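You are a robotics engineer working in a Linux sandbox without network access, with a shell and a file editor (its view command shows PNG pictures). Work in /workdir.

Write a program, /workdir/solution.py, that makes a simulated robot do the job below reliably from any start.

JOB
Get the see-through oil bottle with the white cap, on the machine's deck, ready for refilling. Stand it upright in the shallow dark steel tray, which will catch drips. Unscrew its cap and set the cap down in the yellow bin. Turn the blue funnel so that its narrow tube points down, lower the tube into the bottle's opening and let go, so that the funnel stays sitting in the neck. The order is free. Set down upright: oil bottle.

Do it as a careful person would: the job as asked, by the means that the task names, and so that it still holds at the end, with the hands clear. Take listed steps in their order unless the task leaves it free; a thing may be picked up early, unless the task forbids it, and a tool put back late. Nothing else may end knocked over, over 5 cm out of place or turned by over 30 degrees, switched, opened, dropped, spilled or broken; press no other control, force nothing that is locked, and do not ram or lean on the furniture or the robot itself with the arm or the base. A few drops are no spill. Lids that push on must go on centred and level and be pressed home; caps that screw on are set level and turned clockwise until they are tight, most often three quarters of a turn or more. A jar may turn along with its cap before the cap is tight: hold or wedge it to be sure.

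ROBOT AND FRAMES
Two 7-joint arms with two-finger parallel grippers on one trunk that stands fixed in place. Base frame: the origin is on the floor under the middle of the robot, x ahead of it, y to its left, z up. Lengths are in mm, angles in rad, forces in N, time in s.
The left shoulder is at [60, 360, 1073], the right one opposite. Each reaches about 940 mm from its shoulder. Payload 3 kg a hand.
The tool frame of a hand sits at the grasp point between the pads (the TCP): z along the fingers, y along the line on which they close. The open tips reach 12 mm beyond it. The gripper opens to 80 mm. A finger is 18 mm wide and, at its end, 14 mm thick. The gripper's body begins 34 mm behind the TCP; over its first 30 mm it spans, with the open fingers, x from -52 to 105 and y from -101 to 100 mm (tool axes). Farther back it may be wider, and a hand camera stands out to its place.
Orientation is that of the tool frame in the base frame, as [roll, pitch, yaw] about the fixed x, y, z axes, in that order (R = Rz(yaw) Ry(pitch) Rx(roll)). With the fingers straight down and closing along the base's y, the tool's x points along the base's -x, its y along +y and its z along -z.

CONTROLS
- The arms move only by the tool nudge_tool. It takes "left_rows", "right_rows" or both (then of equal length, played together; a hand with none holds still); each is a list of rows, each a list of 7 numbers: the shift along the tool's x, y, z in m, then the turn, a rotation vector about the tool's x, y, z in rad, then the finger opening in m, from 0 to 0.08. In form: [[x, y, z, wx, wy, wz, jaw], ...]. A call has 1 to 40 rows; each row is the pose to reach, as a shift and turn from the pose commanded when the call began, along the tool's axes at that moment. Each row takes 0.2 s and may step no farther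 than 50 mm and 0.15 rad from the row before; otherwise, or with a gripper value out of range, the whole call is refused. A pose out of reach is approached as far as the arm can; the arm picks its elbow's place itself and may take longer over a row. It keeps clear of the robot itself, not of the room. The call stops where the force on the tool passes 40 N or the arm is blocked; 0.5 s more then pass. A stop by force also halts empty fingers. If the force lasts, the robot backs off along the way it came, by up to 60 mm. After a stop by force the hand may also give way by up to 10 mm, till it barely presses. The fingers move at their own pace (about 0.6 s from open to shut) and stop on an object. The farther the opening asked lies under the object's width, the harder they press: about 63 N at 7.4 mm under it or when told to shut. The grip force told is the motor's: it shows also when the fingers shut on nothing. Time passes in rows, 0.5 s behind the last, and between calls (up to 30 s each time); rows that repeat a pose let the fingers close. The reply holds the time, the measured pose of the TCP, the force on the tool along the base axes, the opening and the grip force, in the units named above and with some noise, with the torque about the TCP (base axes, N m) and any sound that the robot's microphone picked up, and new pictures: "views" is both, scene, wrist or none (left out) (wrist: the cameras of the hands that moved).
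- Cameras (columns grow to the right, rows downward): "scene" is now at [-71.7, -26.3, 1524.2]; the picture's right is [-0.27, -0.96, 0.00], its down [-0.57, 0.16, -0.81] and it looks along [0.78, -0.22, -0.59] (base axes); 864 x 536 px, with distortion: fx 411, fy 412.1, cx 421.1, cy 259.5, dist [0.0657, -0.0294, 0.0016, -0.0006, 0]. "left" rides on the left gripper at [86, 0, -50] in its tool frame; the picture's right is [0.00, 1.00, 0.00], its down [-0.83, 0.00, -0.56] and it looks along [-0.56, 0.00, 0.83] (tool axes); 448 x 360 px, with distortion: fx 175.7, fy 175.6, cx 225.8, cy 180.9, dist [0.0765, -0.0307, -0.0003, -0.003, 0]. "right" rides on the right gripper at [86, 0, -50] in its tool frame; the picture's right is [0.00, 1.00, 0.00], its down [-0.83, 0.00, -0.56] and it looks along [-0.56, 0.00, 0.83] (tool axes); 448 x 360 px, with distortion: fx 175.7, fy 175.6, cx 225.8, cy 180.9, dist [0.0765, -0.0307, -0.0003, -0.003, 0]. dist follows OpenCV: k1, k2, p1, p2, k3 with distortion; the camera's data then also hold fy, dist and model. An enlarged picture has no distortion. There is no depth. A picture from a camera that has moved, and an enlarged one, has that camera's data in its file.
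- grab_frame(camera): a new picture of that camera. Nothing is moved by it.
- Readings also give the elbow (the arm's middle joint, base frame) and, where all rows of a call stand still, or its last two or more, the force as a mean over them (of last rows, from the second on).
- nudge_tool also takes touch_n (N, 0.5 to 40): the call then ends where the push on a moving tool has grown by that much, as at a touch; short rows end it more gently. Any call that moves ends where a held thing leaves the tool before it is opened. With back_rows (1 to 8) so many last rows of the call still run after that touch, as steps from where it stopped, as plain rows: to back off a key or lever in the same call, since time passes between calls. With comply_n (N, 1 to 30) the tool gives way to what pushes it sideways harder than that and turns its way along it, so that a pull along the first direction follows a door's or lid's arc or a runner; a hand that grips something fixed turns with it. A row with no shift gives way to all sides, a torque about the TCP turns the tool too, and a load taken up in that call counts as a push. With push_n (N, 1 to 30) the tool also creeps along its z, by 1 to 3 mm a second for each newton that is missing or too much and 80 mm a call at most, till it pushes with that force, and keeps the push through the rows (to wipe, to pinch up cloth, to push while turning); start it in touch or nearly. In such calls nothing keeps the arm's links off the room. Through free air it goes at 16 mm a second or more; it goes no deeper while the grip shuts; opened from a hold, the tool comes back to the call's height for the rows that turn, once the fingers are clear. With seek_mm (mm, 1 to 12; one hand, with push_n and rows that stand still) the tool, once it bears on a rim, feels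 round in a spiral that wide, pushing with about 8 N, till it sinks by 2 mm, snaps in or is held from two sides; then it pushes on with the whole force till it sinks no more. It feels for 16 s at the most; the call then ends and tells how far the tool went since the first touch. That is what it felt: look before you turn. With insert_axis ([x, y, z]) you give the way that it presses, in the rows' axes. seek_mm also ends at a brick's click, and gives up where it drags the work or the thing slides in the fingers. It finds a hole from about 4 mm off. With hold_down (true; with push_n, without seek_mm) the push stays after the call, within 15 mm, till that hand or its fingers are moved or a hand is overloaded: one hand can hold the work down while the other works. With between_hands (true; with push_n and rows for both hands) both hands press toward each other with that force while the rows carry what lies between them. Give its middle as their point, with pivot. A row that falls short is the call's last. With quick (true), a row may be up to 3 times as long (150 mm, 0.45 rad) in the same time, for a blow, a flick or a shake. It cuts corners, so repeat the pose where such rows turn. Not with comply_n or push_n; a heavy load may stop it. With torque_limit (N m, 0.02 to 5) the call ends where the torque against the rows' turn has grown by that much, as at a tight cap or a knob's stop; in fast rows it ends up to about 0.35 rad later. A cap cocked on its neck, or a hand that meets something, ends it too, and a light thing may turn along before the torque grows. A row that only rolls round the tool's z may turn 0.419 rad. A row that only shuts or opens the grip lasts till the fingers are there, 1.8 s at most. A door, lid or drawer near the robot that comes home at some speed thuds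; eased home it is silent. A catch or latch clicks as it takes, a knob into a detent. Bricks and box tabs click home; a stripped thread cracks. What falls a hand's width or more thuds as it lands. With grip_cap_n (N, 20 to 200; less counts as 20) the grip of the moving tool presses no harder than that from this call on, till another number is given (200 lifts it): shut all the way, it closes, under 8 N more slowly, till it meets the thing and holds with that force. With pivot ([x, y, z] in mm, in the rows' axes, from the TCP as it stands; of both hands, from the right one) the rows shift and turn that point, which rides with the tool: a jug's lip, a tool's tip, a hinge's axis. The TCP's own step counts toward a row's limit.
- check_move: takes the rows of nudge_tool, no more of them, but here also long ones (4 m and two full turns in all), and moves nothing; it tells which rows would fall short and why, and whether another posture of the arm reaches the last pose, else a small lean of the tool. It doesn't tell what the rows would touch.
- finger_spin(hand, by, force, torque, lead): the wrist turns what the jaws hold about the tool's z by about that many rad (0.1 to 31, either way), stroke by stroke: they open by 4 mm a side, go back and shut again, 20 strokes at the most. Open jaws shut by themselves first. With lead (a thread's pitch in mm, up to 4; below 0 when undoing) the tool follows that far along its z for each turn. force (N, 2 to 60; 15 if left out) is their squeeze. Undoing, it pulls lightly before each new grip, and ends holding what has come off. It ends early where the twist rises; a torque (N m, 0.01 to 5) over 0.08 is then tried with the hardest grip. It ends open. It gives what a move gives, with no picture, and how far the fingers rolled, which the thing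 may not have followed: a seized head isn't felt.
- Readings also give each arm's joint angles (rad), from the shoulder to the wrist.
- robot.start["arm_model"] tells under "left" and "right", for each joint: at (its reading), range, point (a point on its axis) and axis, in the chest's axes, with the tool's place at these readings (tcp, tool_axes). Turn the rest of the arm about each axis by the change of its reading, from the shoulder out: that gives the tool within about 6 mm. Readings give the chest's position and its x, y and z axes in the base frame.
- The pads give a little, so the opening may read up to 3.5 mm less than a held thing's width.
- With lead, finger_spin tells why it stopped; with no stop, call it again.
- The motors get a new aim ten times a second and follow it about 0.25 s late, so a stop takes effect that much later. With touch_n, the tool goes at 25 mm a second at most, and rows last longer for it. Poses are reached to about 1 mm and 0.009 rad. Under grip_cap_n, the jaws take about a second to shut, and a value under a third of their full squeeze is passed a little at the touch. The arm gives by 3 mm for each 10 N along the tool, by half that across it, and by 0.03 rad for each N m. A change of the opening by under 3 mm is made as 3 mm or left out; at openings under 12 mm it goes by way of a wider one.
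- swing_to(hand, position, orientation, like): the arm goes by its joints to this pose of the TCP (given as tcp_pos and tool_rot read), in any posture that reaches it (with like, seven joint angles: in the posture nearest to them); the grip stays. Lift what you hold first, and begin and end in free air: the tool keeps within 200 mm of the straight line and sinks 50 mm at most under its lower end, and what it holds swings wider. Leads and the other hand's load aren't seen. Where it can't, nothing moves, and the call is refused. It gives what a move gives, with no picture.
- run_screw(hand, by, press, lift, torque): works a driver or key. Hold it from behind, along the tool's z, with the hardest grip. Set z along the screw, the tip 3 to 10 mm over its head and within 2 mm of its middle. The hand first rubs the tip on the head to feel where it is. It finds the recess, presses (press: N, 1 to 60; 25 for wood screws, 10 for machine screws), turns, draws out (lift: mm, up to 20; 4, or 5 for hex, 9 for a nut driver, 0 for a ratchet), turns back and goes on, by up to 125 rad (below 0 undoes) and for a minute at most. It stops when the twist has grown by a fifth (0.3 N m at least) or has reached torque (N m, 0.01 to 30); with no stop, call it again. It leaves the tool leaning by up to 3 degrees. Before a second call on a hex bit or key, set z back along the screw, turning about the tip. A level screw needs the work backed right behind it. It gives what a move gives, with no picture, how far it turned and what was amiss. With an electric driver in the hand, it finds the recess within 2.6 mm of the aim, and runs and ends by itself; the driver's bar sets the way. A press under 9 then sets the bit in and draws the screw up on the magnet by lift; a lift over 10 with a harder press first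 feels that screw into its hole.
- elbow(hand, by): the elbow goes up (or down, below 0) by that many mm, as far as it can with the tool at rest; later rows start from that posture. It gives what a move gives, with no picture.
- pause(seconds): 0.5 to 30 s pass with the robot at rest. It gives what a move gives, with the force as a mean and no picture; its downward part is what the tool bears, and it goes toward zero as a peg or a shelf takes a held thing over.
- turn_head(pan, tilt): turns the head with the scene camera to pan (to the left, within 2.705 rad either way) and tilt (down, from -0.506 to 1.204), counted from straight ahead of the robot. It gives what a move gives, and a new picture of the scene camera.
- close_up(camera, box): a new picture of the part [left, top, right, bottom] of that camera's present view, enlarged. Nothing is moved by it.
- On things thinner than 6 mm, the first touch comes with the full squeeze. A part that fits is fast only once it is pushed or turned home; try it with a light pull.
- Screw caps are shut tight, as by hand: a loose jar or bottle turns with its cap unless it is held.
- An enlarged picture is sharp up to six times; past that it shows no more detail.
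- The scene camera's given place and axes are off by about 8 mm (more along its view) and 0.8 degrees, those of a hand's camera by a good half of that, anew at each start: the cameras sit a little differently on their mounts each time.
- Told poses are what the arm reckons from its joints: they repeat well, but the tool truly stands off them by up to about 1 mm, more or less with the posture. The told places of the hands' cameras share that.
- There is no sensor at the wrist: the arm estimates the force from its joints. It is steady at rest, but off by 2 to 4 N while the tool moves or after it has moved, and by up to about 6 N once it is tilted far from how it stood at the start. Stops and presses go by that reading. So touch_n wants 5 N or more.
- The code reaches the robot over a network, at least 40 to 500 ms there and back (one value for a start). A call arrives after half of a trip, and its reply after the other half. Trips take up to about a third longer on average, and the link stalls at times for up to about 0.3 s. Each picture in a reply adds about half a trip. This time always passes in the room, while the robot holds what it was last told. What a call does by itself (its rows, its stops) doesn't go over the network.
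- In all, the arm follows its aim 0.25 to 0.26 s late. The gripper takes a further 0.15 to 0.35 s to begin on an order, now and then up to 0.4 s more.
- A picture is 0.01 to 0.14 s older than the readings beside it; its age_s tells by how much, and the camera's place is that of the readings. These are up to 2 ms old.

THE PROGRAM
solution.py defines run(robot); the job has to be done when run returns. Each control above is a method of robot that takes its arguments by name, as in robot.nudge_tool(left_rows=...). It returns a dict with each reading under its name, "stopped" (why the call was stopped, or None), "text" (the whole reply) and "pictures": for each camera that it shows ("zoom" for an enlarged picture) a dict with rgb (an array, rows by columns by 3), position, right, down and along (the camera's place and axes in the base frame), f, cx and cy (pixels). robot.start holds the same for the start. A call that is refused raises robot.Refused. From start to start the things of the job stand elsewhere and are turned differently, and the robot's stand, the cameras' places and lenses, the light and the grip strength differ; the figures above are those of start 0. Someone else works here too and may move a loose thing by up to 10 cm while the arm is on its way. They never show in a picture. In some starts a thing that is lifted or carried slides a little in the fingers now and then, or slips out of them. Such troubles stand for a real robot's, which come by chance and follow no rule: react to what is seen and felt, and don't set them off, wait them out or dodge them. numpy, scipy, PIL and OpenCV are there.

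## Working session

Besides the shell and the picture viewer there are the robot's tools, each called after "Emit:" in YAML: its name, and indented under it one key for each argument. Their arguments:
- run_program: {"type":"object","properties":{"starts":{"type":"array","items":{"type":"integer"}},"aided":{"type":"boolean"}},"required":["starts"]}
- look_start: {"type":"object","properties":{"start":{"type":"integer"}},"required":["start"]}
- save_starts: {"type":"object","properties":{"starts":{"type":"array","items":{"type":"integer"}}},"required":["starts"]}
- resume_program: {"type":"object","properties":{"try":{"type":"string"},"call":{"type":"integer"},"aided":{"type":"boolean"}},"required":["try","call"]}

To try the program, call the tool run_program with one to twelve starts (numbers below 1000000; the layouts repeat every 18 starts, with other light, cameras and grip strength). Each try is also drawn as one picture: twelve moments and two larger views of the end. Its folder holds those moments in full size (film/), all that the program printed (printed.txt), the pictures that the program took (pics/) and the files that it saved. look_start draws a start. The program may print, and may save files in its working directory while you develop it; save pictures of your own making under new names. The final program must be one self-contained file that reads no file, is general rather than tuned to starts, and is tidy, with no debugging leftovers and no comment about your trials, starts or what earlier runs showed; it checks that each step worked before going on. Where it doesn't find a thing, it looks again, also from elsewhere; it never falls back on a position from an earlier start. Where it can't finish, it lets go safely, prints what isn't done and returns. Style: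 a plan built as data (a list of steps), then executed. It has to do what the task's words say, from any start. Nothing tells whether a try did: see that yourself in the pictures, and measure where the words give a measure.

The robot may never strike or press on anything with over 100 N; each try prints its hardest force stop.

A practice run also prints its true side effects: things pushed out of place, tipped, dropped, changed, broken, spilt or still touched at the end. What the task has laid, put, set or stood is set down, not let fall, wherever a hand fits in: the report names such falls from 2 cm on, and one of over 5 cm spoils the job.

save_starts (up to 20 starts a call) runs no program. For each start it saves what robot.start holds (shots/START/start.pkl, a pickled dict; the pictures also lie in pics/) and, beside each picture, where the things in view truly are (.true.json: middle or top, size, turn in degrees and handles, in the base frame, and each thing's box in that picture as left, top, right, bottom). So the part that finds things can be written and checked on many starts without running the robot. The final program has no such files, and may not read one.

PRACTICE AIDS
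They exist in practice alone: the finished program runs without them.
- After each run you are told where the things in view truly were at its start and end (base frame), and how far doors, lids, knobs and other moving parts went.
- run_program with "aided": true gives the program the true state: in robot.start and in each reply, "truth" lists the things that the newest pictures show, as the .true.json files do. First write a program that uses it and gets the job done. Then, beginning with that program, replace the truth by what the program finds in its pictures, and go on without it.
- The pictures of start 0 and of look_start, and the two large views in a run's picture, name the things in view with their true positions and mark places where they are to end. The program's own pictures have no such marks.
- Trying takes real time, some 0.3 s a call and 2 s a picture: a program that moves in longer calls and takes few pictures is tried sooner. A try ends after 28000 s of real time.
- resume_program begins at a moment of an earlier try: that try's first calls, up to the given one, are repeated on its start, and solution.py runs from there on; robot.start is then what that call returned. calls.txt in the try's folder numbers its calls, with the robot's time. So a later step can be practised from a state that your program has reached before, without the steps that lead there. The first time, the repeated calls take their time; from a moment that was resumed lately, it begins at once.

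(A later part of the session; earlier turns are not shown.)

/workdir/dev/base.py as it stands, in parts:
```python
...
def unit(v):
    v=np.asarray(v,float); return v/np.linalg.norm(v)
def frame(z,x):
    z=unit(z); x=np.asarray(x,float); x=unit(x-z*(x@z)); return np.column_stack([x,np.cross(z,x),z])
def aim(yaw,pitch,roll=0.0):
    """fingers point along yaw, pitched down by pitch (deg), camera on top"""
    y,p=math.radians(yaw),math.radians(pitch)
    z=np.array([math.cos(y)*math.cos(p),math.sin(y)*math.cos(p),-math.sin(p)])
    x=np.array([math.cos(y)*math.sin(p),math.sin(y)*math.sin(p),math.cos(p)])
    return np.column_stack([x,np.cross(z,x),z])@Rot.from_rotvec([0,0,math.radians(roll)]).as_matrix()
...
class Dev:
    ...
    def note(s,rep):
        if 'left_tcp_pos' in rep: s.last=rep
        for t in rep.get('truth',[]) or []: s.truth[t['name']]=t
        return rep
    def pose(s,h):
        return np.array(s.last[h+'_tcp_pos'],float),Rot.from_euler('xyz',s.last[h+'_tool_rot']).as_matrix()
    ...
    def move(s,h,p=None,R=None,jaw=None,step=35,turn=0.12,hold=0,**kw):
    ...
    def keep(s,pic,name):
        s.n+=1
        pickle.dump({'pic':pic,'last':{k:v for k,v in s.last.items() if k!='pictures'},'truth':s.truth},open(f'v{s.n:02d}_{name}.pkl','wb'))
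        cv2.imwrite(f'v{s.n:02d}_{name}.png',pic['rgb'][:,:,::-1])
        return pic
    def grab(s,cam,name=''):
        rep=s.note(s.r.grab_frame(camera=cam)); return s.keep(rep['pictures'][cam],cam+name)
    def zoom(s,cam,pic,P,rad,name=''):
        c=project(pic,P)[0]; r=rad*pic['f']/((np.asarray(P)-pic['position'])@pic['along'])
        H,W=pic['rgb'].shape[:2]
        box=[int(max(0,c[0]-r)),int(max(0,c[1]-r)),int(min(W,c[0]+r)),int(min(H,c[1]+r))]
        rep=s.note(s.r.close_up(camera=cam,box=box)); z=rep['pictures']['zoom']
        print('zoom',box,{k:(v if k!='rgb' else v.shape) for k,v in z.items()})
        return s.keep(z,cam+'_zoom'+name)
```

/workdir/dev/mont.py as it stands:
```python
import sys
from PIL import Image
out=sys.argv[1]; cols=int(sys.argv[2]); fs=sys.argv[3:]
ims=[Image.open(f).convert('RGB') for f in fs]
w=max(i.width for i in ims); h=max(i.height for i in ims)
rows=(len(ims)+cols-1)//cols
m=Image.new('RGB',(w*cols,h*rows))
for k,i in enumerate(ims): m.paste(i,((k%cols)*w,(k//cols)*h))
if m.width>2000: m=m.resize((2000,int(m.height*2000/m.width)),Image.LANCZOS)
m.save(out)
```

View /workdir/runs/002_start0/film.png

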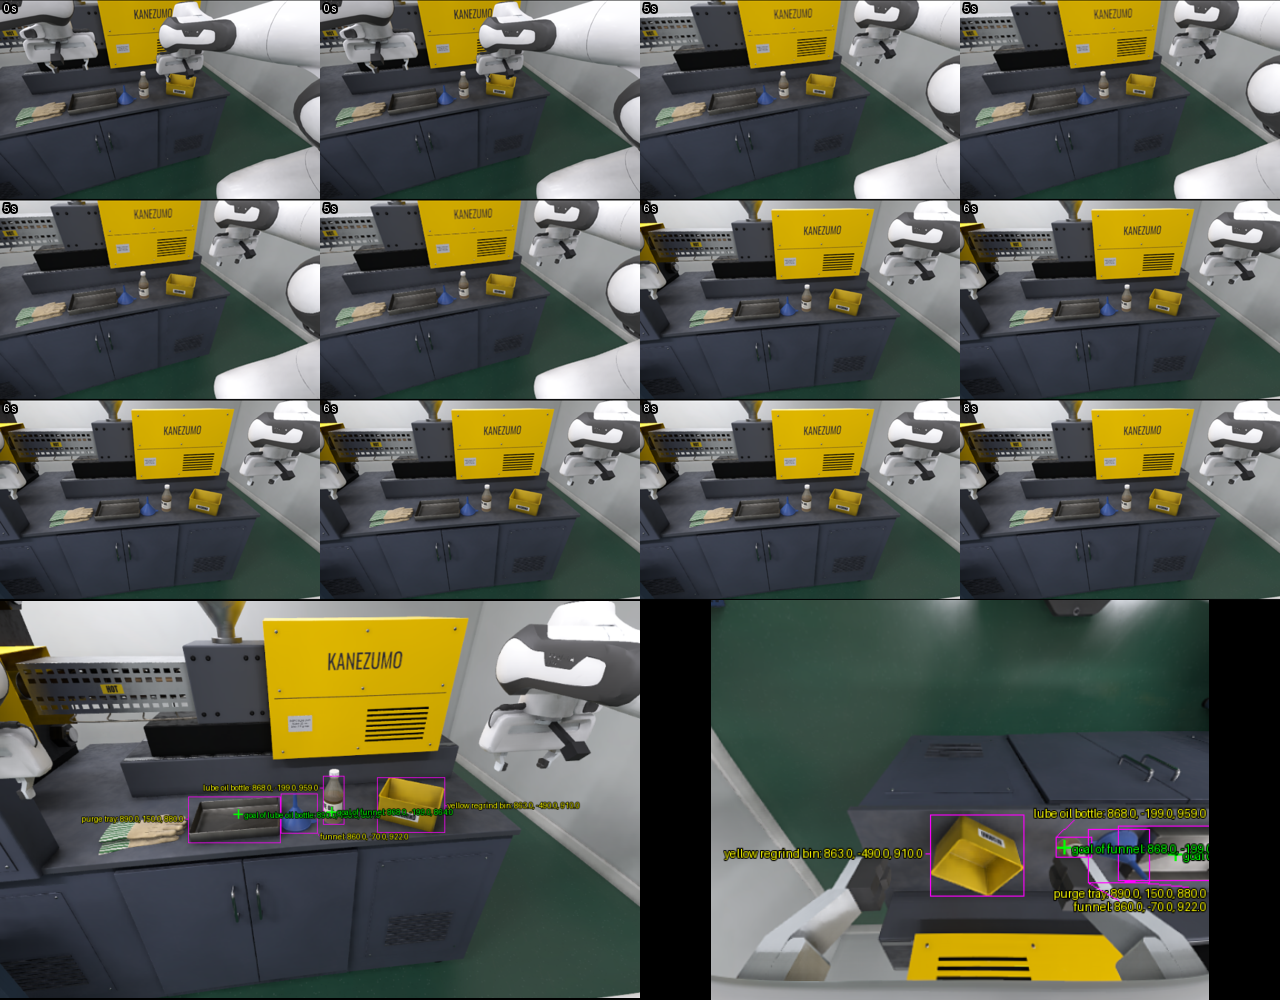

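View /workdir/runs/002_start0/v01_scene.png

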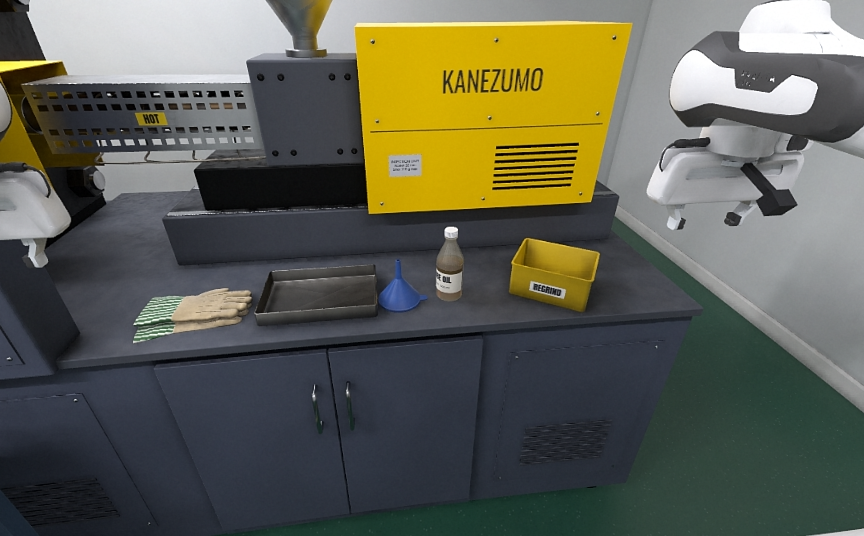

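```bash
cd /workdir; python3 -c "import matplotlib; print(matplotlib.__version__)"; cat > dev/e2.py <<'EOF'
def run(robot):
    d=Dev(robot)
    d.move('left',[480,480,1250],aim(0,90,180))
    d.move('right',[600,-250,1250],aim(0,45,180))
    rep=d.note(robot.turn_head(pan=-0.12,tilt=0.45))
    pic=d.keep(rep['pictures']['scene'],'scene')
    pic=d.grab('right')
    for j in (80,40,0):
        d.move('right',jaw=j,hold=4)
        pic=d.grab('right')
        rep=d.note(robot.close_up(camera='right',box=[124,200,324,360])); d.keep(rep['pictures']['zoom'],'fz%d'%j)
    d.move('right',jaw=40,hold=4)
    # side views of the hand for the head camera
    for k,(R,p) in enumerate([(aim(90,30,90),[560,-60,1200]),(aim(90,30,180),[560,-60,1200]),(aim(0,90,180),[560,-100,1250]),(aim(90,90,180),[560,-100,1250])]):
        d.move('right',p,R)
        pic=d.grab('scene')
        P,R=d.pose('right')
        d.zoom('scene',pic,P-40*R[:,2]+20*R[:,0],110,'hand')
EOF
cat dev/base.py dev/e2.py > solution.py
python3 - <<'EOF'
import pickle
from PIL import Image
m=Image.new('RGB',(448*4,200*5))
for i in range(18):
    s=pickle.load(open(f'shots/{i}/start.pkl','rb'))
    m.paste(Image.fromarray(s['pictures']['right']['rgb'][160:]),((i%4)*448,(i//4)*200))
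    print(i,{k:v for k,v in s['pictures']['right'].items() if k in('f','fy','cx','cy','dist')})
m.save('pics/m.png')
EOF
```

```text
0 {'f': 175.7, 'cx': 225.8, 'cy': 180.9, 'fy': 175.6, 'dist': array([ 0.0765, -0.0307, -0.0003, -0.003 ,  0.    ])}
1 {'f': 175.7, 'cx': 225.8, 'cy': 180.9, 'fy': 175.6, 'dist': array([ 0.0765, -0.0307, -0.0003, -0.003 ,  0.    ])}
2 {'f': 175.7, 'cx': 225.8, 'cy': 180.9, 'fy': 175.6, 'dist': array([ 0.0765, -0.0307, -0.0003, -0.003 ,  0.    ])}
3 {'f': 175.7, 'cx': 225.8, 'cy': 180.9, 'fy': 175.6, 'dist': array([ 0.0765, -0.0307, -0.0003, -0.003 ,  0.    ])}
4 {'f': 175.7, 'cx': 225.8, 'cy': 180.9, 'fy': 175.6, 'dist': array([ 0.0765, -0.0307, -0.0003, -0.003 ,  0.    ])}
5 {'f': 175.7, 'cx': 225.8, 'cy': 180.9, 'fy': 175.6, 'dist': array([ 0.0765, -0.0307, -0.0003, -0.003 ,  0.    ])}
6 {'f': 175.7, 'cx': 225.8, 'cy': 180.9, 'fy': 175.6, 'dist': array([ 0.0765, -0.0307, -0.0003, -0.003 ,  0.    ])}
7 {'f': 175.7, 'cx': 225.8, 'cy': 180.9, 'fy': 175.6, 'dist': array([ 0.0765, -0.0307, -0.0003, -0.003 ,  0.    ])}
8 {'f': 175.7, 'cx': 225.8, 'cy': 180.9, 'fy': 175.6, 'dist': array([ 0.0765, -0.0307, -0.0003, -0.003 ,  0.    ])}
9 {'f': 175.7, 'cx': 225.8, 'cy': 180.9, 'fy': 175.6, 'dist': array([ 0.0765, -0.0307, -0.0003, -0.003 ,  0.    ])}
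10 {'f': 175.7, 'cx': 225.8, 'cy': 180.9, 'fy': 175.6, 'dist': array([ 0.0765, -0.0307, -0.0003, -0.003 ,  0.    ])}
11 {'f': 175.7, 'cx': 225.8, 'cy': 180.9, 'fy': 175.6, 'dist': array([ 0.0765, -0.0307, -0.0003, -0.003 ,  0.    ])}
12 {'f': 175.7, 'cx': 225.8, 'cy': 180.9, 'fy': 175.6, 'dist': array([ 0.0765, -0.0307, -0.0003, -0.003 ,  0.    ])}
13 {'f': 175.7, 'cx': 225.8, 'cy': 180.9, 'fy': 175.6, 'dist': array([ 0.0765, -0.0307, -0.0003, -0.003 ,  0.    ])}
14 {'f': 175.7, 'cx': 225.8, 'cy': 180.9, 'fy': 175.6, 'dist': array([ 0.0765, -0.0307, -0.0003, -0.003 ,  0.    ])}
15 {'f': 175.7, 'cx': 225.8, 'cy': 180.9, 'fy': 175.6, 'dist': array([ 0.0765, -0.0307, -0.0003, -0.003 ,  0.    ])}
16 {'f': 175.7, 'cx': 225.8, 'cy': 180.9, 'fy': 175.6, 'dist': array([ 0.0765, -0.0307, -0.0003, -0.003 ,  0.    ])}
17 {'f': 175.7, 'cx': 225.8, 'cy': 180.9, 'fy': 175.6, 'dist': array([ 0.0765, -0.0307, -0.0003, -0.003 ,  0.    ])}Traceback (most recent call last):
  File "<string>", line 1, in <module>
    import matplotlib; print(matplotlib.__version__)
    ^^^^^^^^^^^^^^^^^
ModuleNotFoundError: No module named 'matplotlib'
```

Emit:
run_program:
  starts: [0]
  aided: true

```text
start 0: the program ran to its end; ended at 36 s after 26 calls; force stops 0; side effects: none; picture: runs/003_start0/film.png
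truly, at the start (base frame, mm): lube oil bottle middle [868.0, -199.0, 959.0], turned -148.0 degrees; purge tray middle [890.0, 150.0, 880.0], turned 0.0 degrees; yellow regrind bin middle [863.0, -490.0, 910.0], turned -123.0 degrees; funnel middle [860.0, -70.0, 922.0], turned -90.0 degrees; oil bottle top [868.0, -199.0, 864.0], turned -148.0 degrees; lube oil bottle cap middle [868.0, -199.0, 1053.0], turned -148.0 degrees
truly, at the end (base frame, mm): lube oil bottle middle [868.0, -199.0, 959.0], turned -148.0 degrees; purge tray middle [890.0, 150.0, 880.0], turned 0.0 degrees; yellow regrind bin middle [863.0, -490.0, 910.0], turned -123.0 degrees; funnel middle [860.0, -70.0, 922.0], turned -90.0 degrees; oil bottle top [868.0, -199.0, 864.0], turned -148.0 degrees; lube oil bottle cap middle [868.0, -199.0, 1053.0], turned -148.0 degrees
 -1.2] T [-0.11, -0.1, -0.25] w 80.1 0.2 q [-0.014, -0.398, 0.208, 2.32, -0.168, 0.452, 0.337] stop None
move right t 11.3 [599.9, -249.8, 1249.6] [-3.138, 0.78, 3.14] F [-0.1, 2.7, -1.3] T [-0.11, -0.11, -0.25] w 39.9 0.0 q [-0.014, -0.398, 0.208, 2.32, -0.168, 0.452, 0.337] stop None
move right t 14.0 [599.9, -249.8, 1249.7] [-3.138, 0.782, 3.14] F [-0.3, 2.8, -1.3] T [-0.11, -0.12, -0.26] w 0.0 48.1 q [-0.014, -0.398, 0.208, 2.32, -0.168, 0.452, 0.337] stop None
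move right t 16.7 [599.9, -249.8, 1249.7] [-3.138, 0.782, 3.14] F [-0.1, 2.7, -1.3] T [-0.12, -0.13, -0.24] w 39.9 0.0 q [-0.014, -0.398, 0.208, 2.32, -0.168, 0.452, 0.337] stop None
move right t 22.2 [559.6, -60.3, 1200.8] [-2.089, -0.004, 0.001] F [0.5, 2.0, 1.1] T [0.12, -0.14, 0.04] w 39.9 0.0 q [2.094, -1.374, -1.265, 2.135, -0.698, 0.78, -2.199] stop None
zoom [361, 201, 486, 326] {'position': array([ -63.4,  -12.3, 1542. ]), 'right': array([-0.121 , -0.9927,  0.    ]), 'down': array([-0.4308,  0.0525, -0.9009]), 'along': array([ 0.8943, -0.109 , -0.434 ]), 'f': 1774.5, 'cx': 421.5, 'cy': 251.7, 'age_s': 0.034, 'rgb': (538, 864, 3)}
move right t 26.3 [560.0, -59.6, 1199.9] [3.138, 1.047, -1.574] F [0.7, 3.6, 1.5] T [-0.04, 0.0, 0.21] w 39.9 0.1 q [1.983, -1.028, -1.304, 2.169, -0.182, 0.644, -0.963] stop None
zoom [366, 214, 493, 341] {'position': array([ -63.3,  -12.3, 1542. ]), 'right': array([-0.121 , -0.9927,  0.    ]), 'down': array([-0.4308,  0.0525, -0.9009]), 'along': array([ 0.8943, -0.109 , -0.434 ]), 'f': 1748.6, 'cx': 396.1, 'cy': 192.9, 'age_s': 0.04, 'rgb': (538, 864, 3)}
move right t 30.9 [560.6, -100.1, 1250.6] [-3.138, 0.001, 3.138] F [-0.2, 1.3, 0.2] T [0.01, 0.26, 0.04] w 39.9 0.1 q [1.459, 0.044, -1.004, 1.578, 0.031, 1.541, 0.457] stop None
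zoom [361, 166, 498, 304] {'position': array([ -63.4,  -12.3, 1542. ]), 'right': array([-0.121 , -0.9927,  0.    ]), 'down': array([-0.4308,  0.0525, -0.9009]), 'along': array([ 0.8943, -0.109 , -0.434 ]), 'f': 1608.8, 'cx': 399.1, 'cy': 364.1, 'age_s': 0.049, 'rgb': (538, 864, 3)}
move right t 35.1 [559.9, -99.7, 1249.4] [-3.141, 0.0, -1.56] F [0.6, 0.9, 0.2] T [-0.01, 0.2, 0.05] w 39.9 0.1 q [1.347, 0.031, -0.883, 1.585, 0.024, 1.536, -1.119] stop None
zoom [373, 164, 506, 297] {'position': array([ -63.4,  -12.3, 1542. ]), 'right': array([-0.121 , -0.9927,  0.    ]), 'down': array([-0.4308,  0.0525, -0.9009]), 'along': array([ 0.8943, -0.109 , -0.434 ]), 'f': 1669.2, 'cx': 357.6, 'cy': 385.8, 'age_s': 0.038, 'rgb': (538, 864, 3)}
```

View /workdir/pics/m.png

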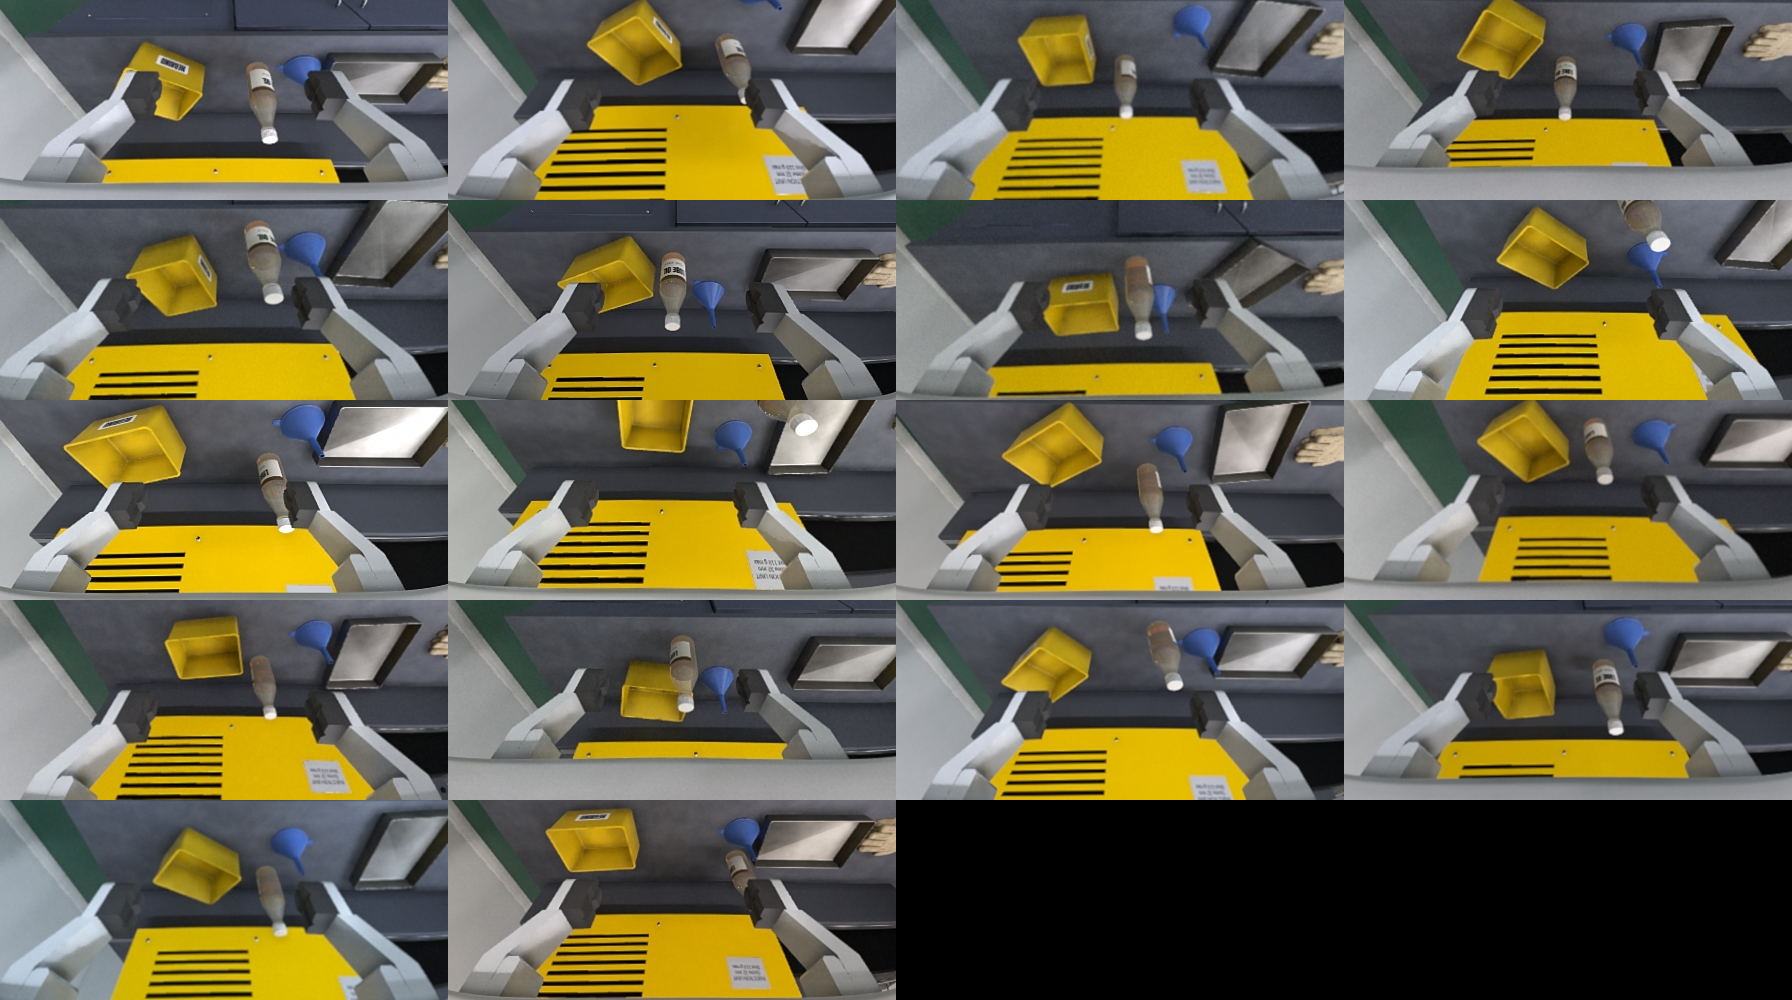

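```bash
cd /workdir; ls runs/003_start0/*.png; python3 dev/mont.py pics/m.png 2 runs/003_start0/v*hand.png;  python3 dev/mont.py pics/m2.png 3 runs/003_start0/v0[3-8]*.png
```

```text
runs/003_start0/film.png
runs/003_start0/v01_scene.png
runs/003_start0/v02_right.png
runs/003_start0/v03_right.png
runs/003_start0/v04_fz80.png
runs/003_start0/v05_right.png
runs/003_start0/v06_fz40.png
runs/003_start0/v07_right.png
runs/003_start0/v08_fz0.png
runs/003_start0/v09_scene.png
runs/003_start0/v10_scene_zoomhand.png
runs/003_start0/v11_scene.png
runs/003_start0/v12_scene_zoomhand.png
runs/003_start0/v13_scene.png
runs/003_start0/v14_scene_zoomhand.png
runs/003_start0/v15_scene.png
runs/003_start0/v16_scene_zoomhand.png
```

View /workdir/pics/m.png

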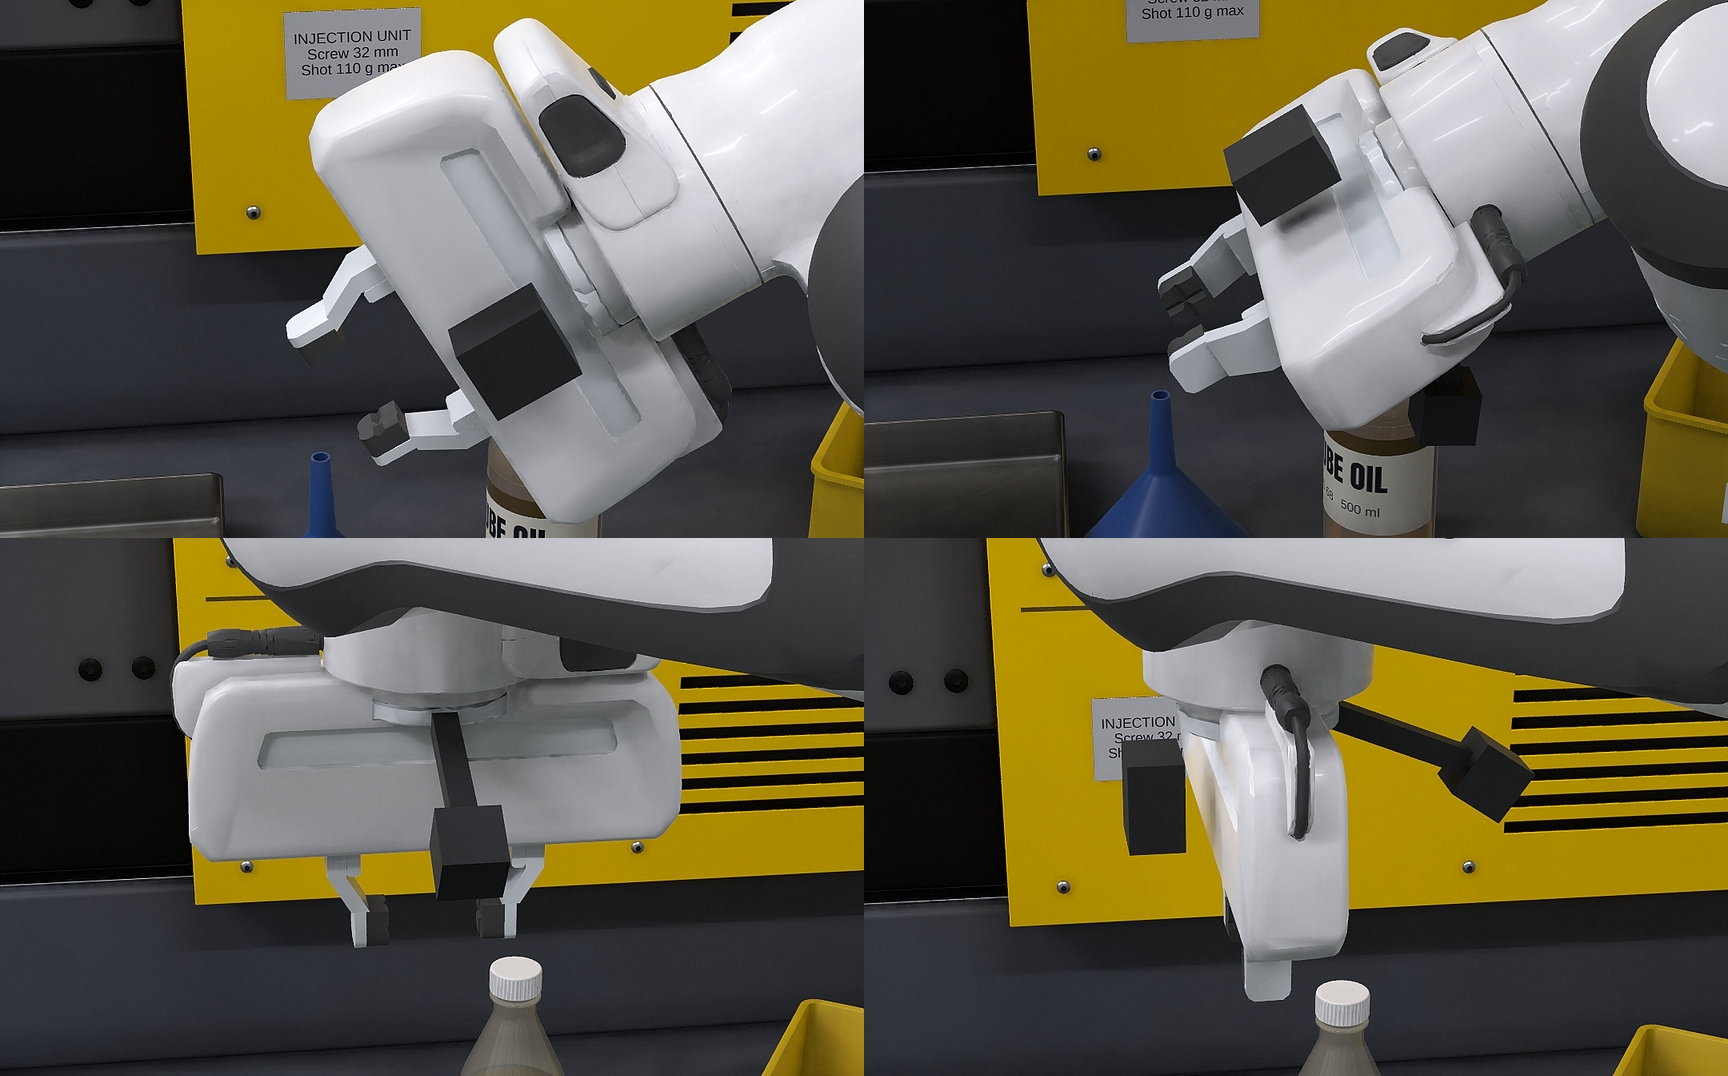

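View /workdir/pics/m2.png

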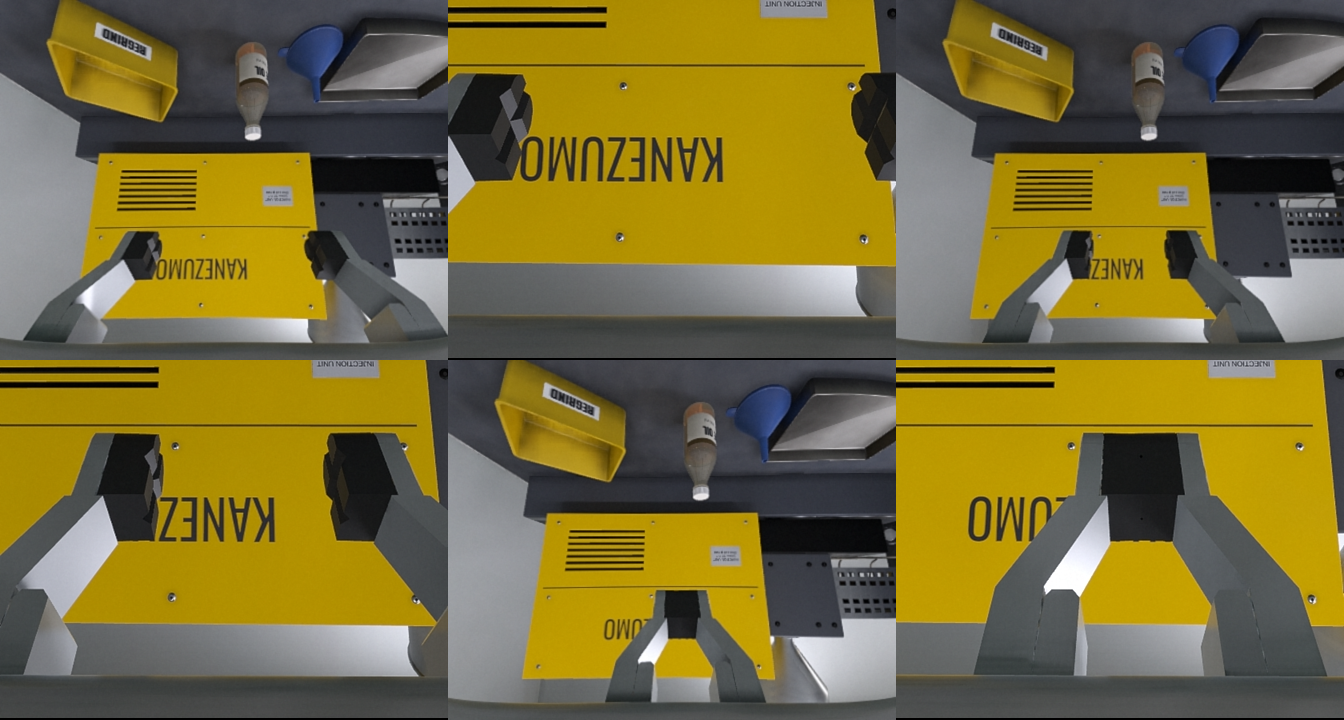

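```bash
cd /workdir; cat > dev/kin.py <<'EOF'
import sys; sys.path.insert(0,'/workdir/dev')
from base import *
np.set_printoptions(precision=2,suppress=True,linewidth=160)
LO=np.array([-2.86234,-1.72788,-2.86234,0.10472,-2.86234,-0.57596,-3.64774]); HI=np.array([2.86234,1.72788,2.86234,3.03687,2.86234,3.12414,2.07694])
DH=[(0,0,0),(0,0,-1),(0,316,1),(82.5,0,1),(-82.5,384,-1),(0,0,1),(88,0,1)]
M=np.diag([1.,-1,1])
def frames(q):
    "right arm link frames"
    th=[q[0],q[1],q[2],-q[3],q[4],math.pi-q[5],q[6]+math.pi/4]
    T=np.eye(4); T[:3,3]=[60,-360,1073]; out=[]
    for (a,d,s),t in zip(DH,th):
        ca,sa=(1,0) if s==0 else (0,s); c,n=math.cos(t),math.sin(t)
        T=T@np.array([[c,-n,0,a],[n*ca,c*ca,-sa,-d*sa],[n*sa,c*sa,ca,d*ca],[0,0,0,1]]); out.append(T)
    E=np.eye(4); E[:3,:3]=Rot.from_rotvec([0,0,3*math.pi/4]).as_matrix(); E[2,3]=207
    out.append(T@E); return out
def fk(h,q):
    T=frames(q)[-1]
    if h=='right': return T[:3,3],T[:3,:3]
    return M@T[:3,3],M@T[:3,:3]@M
SG=np.array([1,1,1,-1,1,-1,1.])
def ik(h,p,R,q0,it=60):
    p=np.asarray(p,float)
    if h=='left': p,R=M@p,M@R@M
    q=np.array(q0,float)
    for _ in range(it):
        F=frames(q); T=F[-1]
        e=np.r_[(p-T[:3,3])/300,Rot.from_matrix(R@T[:3,:3].T).as_rotvec()]
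        if np.abs(e).max()<3e-4: return q
        J=np.array([np.r_[np.cross(f[:3,2],T[:3,3]-f[:3,3])/300,f[:3,2]]*s for f,s in zip(F,SG)]).T
        dq=J.T@np.linalg.solve(J@J.T+1e-3*np.eye(6),e)
        q=np.clip(q+dq*min(1,0.4/np.abs(dq).max()),LO,HI)
    return None
def box(x,y,z,s=10):
    g=[np.linspace(a,b,max(2,int(math.ceil((b-a)/s))+1)) for a,b in (x,y,z)]
    P=np.array(np.meshgrid(*g,indexing='ij')).reshape(3,-1).T
    on=sum(np.isclose(P[:,i],g[i][0])|np.isclose(P[:,i],g[i][-1]) for i in range(3))>0
    return P[on]
def cyl(c,ax,r,a,b,s=15):
    ax=unit(ax); F=frame(ax,[0.3,0.5,0.81]); t=np.linspace(0,2*math.pi,int(2*math.pi*r/s),endpoint=False)
    return np.array([np.asarray(c)+F@[r*math.cos(u),r*math.sin(u),w] for u in t for w in np.linspace(a,b,int((b-a)/s)+2)])
def hand_pts(w=80,s=10):
    P=[box((-22,22),(-101,101),(-60,-34),s),box((-31,31),(-102,102),(-126,-60),s),box((-52,-31),(-22,22),(-97,-50),s),
       box((-14,14),(-14,14),(-14,14),s)@Rot.from_rotvec([0,-0.594,0]).as_matrix().T+[86,0,-50],
       np.linspace([86,0,-50],[25,0,-97],8)]
    for g in (1,-1):
        P+=[box((-9,9),(w/2,w/2+14),(-7,12),s)*[1,g,1],box((-10,10),(w/2+10,w/2+26),(-34,-20),s)*[1,g,1]]
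    return np.vstack(P)
L5=np.vstack([cyl([0,0,0],[0,0,1],56,-265,-170),cyl([0,30,0],[0,0,1],50,-170,-110),cyl([0,85,0],[0,0,1],42,-130,20),cyl([0,0,0],[0,1,0],50,30,125)])
L6=np.vstack([cyl([0,0,0],[0,0,1],48,-44,56),cyl([88,0,0],[0,1,0],44,-51,82)])
L7=np.vstack([cyl([0,0,0],[0,0,1],44,52,107),box((20,80),(20,80),(70,95),20)[:,:]])
L7=L7[np.hypot(L7[:,0],L7[:,1])<90]
L4=cyl([0,0,0],[0,0,1],62,-60,110)
def arm_pts(h,q):
    F=frames(q)
    P=np.vstack([L@f[:3,:3].T+f[:3,3] for L,f in ((L4,F[3]),(L5,F[4]),(L6,F[5]),(L7,F[6]))])
    return P@M if h=='left' else P
def solutions(h,p,R,n=60,seed=0):
    rng=np.random.default_rng(seed); out=[]
    for _ in range(n):
        q=ik(h,p,R,LO+(HI-LO)*rng.random(7))
        if q is not None: out.append(q)
    return out
def margin(q): return float(np.minimum(q-LO,HI-q).min())
if __name__=='__main__':
    for i in (0,1,2):
        s=pickle.load(open(f'/workdir/shots/{i}/start.pkl','rb'))
        for h in ('left','right'):
            p,R=fk(h,s['arm_model'][h]['at']); print(p-s[h+'_tcp_pos'],Rot.from_matrix(R).as_euler('xyz'),s[h+'_tool_rot'])
    print(fk('right',[2.094, -1.374, -1.265, 2.135, -0.698, 0.78, -2.199])[0],[559.6, -60.3, 1200.8])
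    for P in ([837,47,958],[680,40,958]):
      for az in (-20,-45,-70):
        R=aim(az,3)
        S=solutions('left',P,R,120)
        res=[]
        for q in S:
            A=arm_pts('left',q); low=A[A[:,0]>600,2].min()
            res.append((low,margin(q),q,frames(q)[3][:3,3]@M))
        res=[r for r in res if r[0]>900]
        res.sort(key=lambda r:-r[1])
        print(P,az,len(S),len(res))
        for r in res[:6]: print('   low %.0f m %.2f'%r[:2],r[2],r[3])
EOF
python3 dev/kin.py
```

```text
[-0.   -0.09  0.05] [-3.14 -0.    3.14] [-3.141, 0.0, -3.142]
[ 0.03  0.09 -0.18] [ 3.14 -0.    3.14] [3.142, 0.0, -3.141]
[-0.03  0.1  -0.05] [ 3.14  0.   -3.14] [3.142, 0.0, 3.141]
[0.01 0.09 0.04] [3.14 0.   3.14] [-3.142, 0.0, -3.142]
[ 0.05 -0.02 -0.02] [3.14 0.   3.14] [3.142, 0.0, 3.141]
[-0.1   0.06 -0.09] [3.14 0.   3.14] [3.141, 0.0, 3.142]
[ 559.14  -60.02 1201.3 ] [559.6, -60.3, 1200.8]
[837, 47, 958] -20 0 0
[837, 47, 958] -45 33 27
   low 919 m 0.69 [-0.22  1.02  0.78  1.36  2.17  0.46  0.19] [ 365.27  367.55 1188.83]
   low 919 m 0.65 [-0.16  0.98  0.69  1.38  2.21  0.51  0.23] [ 361.93  356.74 1197.47]
   low 919 m 0.65 [-0.27  1.07  0.88  1.35  2.13  0.41  0.13] [ 368.84  379.33 1177.43]
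   low 919 m 0.60 [-0.06  0.91  0.53  1.39  2.27  0.58  0.3 ] [ 355.62  336.72 1209.86]
   low 919 m 0.55 [-0.34  1.18  1.04  1.32  2.07  0.31  0.04] [ 374.06  396.91 1154.67]
   low 919 m 0.50 [0.14 0.84 0.25 1.42 2.36 0.69 0.42] [ 343.75  300.66 1223.41]
[837, 47, 958] -70 35 35
   low 919 m 0.78 [0.16 0.95 0.1  1.27 1.83 1.05 0.85] [ 359.49  304.39 1190.79]
   low 919 m 0.78 [ 0.33  0.95 -0.16  1.28  2.    1.16  0.88] [ 352.57  275.17 1190.76]
   low 919 m 0.77 [ 0.36  0.95 -0.21  1.28  2.03  1.18  0.89] [ 351.24  269.8  1190.07]
   low 919 m 0.74 [-0.02  0.98  0.37  1.26  1.65  0.93  0.83] [ 366.03  334.79 1184.24]
   low 919 m 0.69 [ 0.51  0.99 -0.44  1.3   2.18  1.28  0.94] [ 344.05  242.45 1183.26]
   low 919 m 0.68 [-0.16  1.05  0.62  1.26  1.46  0.81  0.83] [ 371.23  362.24 1171.97]
[680, 40, 958] -20 5 5
   low 953 m 0.01 [ 1.5   0.8  -1.02  2.05 -2.85  0.77  0.48] [ 149.46  109.26 1262.17]
   low 953 m 0.01 [ 1.49  0.79 -1.01  2.05 -2.85  0.78  0.46] [ 151.41  111.94 1264.76]
   low 953 m 0.01 [ 1.44  0.74 -0.96  2.06 -2.86  0.79  0.41] [ 159.06  122.72 1274.37]
   low 953 m 0.00 [-1.72 -0.72  2.2   2.06 -2.86  0.79  0.39] [ 161.99  126.9  1277.76]
   low 953 m 0.00 [ 1.74  1.32 -1.31  2.01 -2.86  0.62  1.05] [  86.86   39.45 1129.48]
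[680, 40, 958] -45 21 18
   low 919 m 0.32 [ 2.52 -0.91 -2.04  1.99  2.55  0.61 -0.36] [ 324.    458.3  1238.24]
   low 919 m 0.32 [-0.62  0.91  1.1   1.99  2.55  0.6  -0.36] [ 324.23  459.04 1237.43]
   low 919 m 0.31 [-0.65  0.96  1.14  1.98  2.55  0.58 -0.41] [ 327.32  469.47 1225.38]
   low 919 m 0.31 [-0.52  0.77  0.98  2.01  2.55  0.68 -0.22] [ 313.9   426.95 1267.2 ]
   low 919 m 0.31 [-0.68  1.02  1.18  1.97  2.55  0.55 -0.47] [ 330.12  479.46 1212.39]
   low 919 m 0.30 [-0.42  0.68  0.86  2.03  2.56  0.74 -0.12] [ 304.69  400.54 1285.47]
[680, 40, 958] -70 48 37
   low 919 m 0.99 [-0.43  0.74  0.82  1.93  1.8   0.8   0.42] [ 315.72  411.29 1269.57]
   low 919 m 0.97 [-0.24  0.63  0.59  1.94  1.9   0.93  0.46] [ 305.37  372.56 1288.17]
   low 919 m 0.86 [-0.57  0.87  1.01  1.92  1.7   0.66  0.39] [ 324.45  446.01 1244.26]
   low 919 m 0.84 [-0.58  0.88  1.03  1.92  1.69  0.64  0.39] [ 325.45  450.12 1240.57]
   low 919 m 0.84 [0.14 0.54 0.16 1.96 2.03 1.11 0.53] [ 289.02  315.14 1301.47]
   low 919 m 0.81 [-0.61  0.92  1.06  1.92  1.66  0.61  0.38] [ 327.19  457.47 1233.53]
```

```bash
cd /workdir; cat > dev/k2.py <<'EOF'
from kin import *
from scipy.spatial import cKDTree
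for P in ([840,50],[770,30],[660,30]):
  for laz in (-60,-75):
    RL=aim(laz,3); pl=np.array([*P,958.])-5*RL[:,2]
    ql=ik('left',pl,RL,[0.0,0.95,0.3,1.4,1.9,0.9,0.6])
    if ql is None: print(P,laz,'no left'); continue
    LP=np.vstack([hand_pts(72)@RL.T+pl,arm_pts('left',ql)]); tree=cKDTree(LP)
    for pitch in (40,50):
        s=''
        for az in range(-10,100,10):
            R=aim(az,pitch,180); p=np.array([*P,1058.])
            q=ik('right',p,R,[0.5,0.7,0,1.0,0,1.0,0],200)
            if q is None: s+=' %d:--'%az; continue
            RP=np.vstack([hand_pts(50)@R.T+p,arm_pts('right',q)])
            s+=' %d:%.0f/%.2f'%(az,tree.query(RP)[0].min(),margin(q))
        print(P,laz,'m%.2f'%margin(ql),pitch,s)
EOF
cd dev; python3 k2.py
```

```text
[840, 50] -60 m0.83 40  -10:3/0.77 0:2/0.83 10:3/0.87 20:1/0.81 30:1/0.79 40:1/0.84 50:2/0.86 60:3/0.81 70:1/0.73 80:6/0.45 90:--
[840, 50] -60 m0.83 50  -10:3/0.68 0:3/0.80 10:1/0.84 20:1/0.87 30:1/0.87 40:1/0.86 50:2/0.83 60:4/0.77 70:1/0.53 80:-- 90:--
[840, 50] -75 m0.72 40  -10:3/0.77 0:1/0.83 10:1/0.87 20:1/0.81 30:2/0.79 40:2/0.84 50:3/0.86 60:3/0.81 70:8/0.73 80:10/0.45 90:--
[840, 50] -75 m0.72 50  -10:2/0.68 0:2/0.80 10:1/0.84 20:2/0.87 30:2/0.87 40:2/0.86 50:2/0.83 60:3/0.77 70:6/0.53 80:-- 90:--
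[770, 30] -60 m0.80 40  -10:3/0.87 0:2/0.87 10:3/0.73 20:1/0.64 30:1/0.62 40:1/0.66 50:2/0.76 60:3/0.91 70:1/1.03 80:6/0.98 90:9/0.90
[770, 30] -60 m0.80 50  -10:3/1.06 0:3/1.07 10:1/0.97 20:1/0.91 30:1/0.89 40:1/0.92 50:2/0.99 60:4/1.09 70:1/1.05 80:5/0.99 90:8/0.91
[770, 30] -75 m0.92 40  -10:3/0.87 0:1/0.87 10:1/0.73 20:1/0.64 30:2/0.62 40:2/0.66 50:3/0.76 60:3/0.91 70:8/1.03 80:10/0.98 90:14/0.90
[770, 30] -75 m0.92 50  -10:2/1.06 0:2/1.07 10:1/0.97 20:2/0.91 30:2/0.89 40:2/0.92 50:2/0.99 60:3/1.09 70:6/1.05 80:9/0.99 90:13/0.91
[660, 30] -60 m0.62 40  -10:3/0.53 0:2/0.64 10:3/0.68 20:1/0.52 30:1/0.46 40:1/0.47 50:2/0.57 60:3/0.74 70:1/0.94 80:6/1.13 90:9/1.25
[660, 30] -60 m0.62 50  -10:3/0.79 0:3/0.96 10:1/0.89 20:1/0.78 30:1/0.73 40:1/0.74 50:2/0.81 60:4/0.93 70:1/1.06 80:5/1.21 90:8/1.29
[660, 30] -75 m0.98 40  -10:3/0.53 0:1/0.64 10:1/0.68 20:1/0.52 30:2/0.46 40:2/0.47 50:3/0.57 60:3/0.74 70:8/0.94 80:10/1.13 90:14/1.25
[660, 30] -75 m0.98 50  -10:2/0.79 0:2/0.96 10:1/0.89 20:2/0.78 30:2/0.73 40:2/0.74 50:2/0.81 60:3/0.93 70:6/1.06 80:9/1.21 90:13/1.29
```

```bash
cd /workdir; cat > dev/k3.py <<'EOF'
from kin import *
from meas import ray
from scipy.optimize import least_squares
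import glob
fs=sorted(glob.glob('/workdir/runs/003_start0/v*hand.pkl'))
V=[pickle.load(open(f,'rb')) for f in fs]
off=[(0,0),(864,0),(0,538),(864,538)]
def pose(v): return np.array(v['last']['right_tcp_pos']),Rot.from_euler('xyz',v['last']['right_tool_rot']).as_matrix()
for k,v in enumerate(V):
    im=cv2.resize(v['pic']['rgb'][:,:,::-1].copy(),None,fx=2,fy=2,interpolation=cv2.INTER_CUBIC)
    im=np.clip(255*(im/255.)**0.6,0,255).astype(np.uint8)
    cv2.imwrite(f'/workdir/pics/h{k}.png',im)
EOF
cd dev; python3 k3.py
```

```text
(no output)
```

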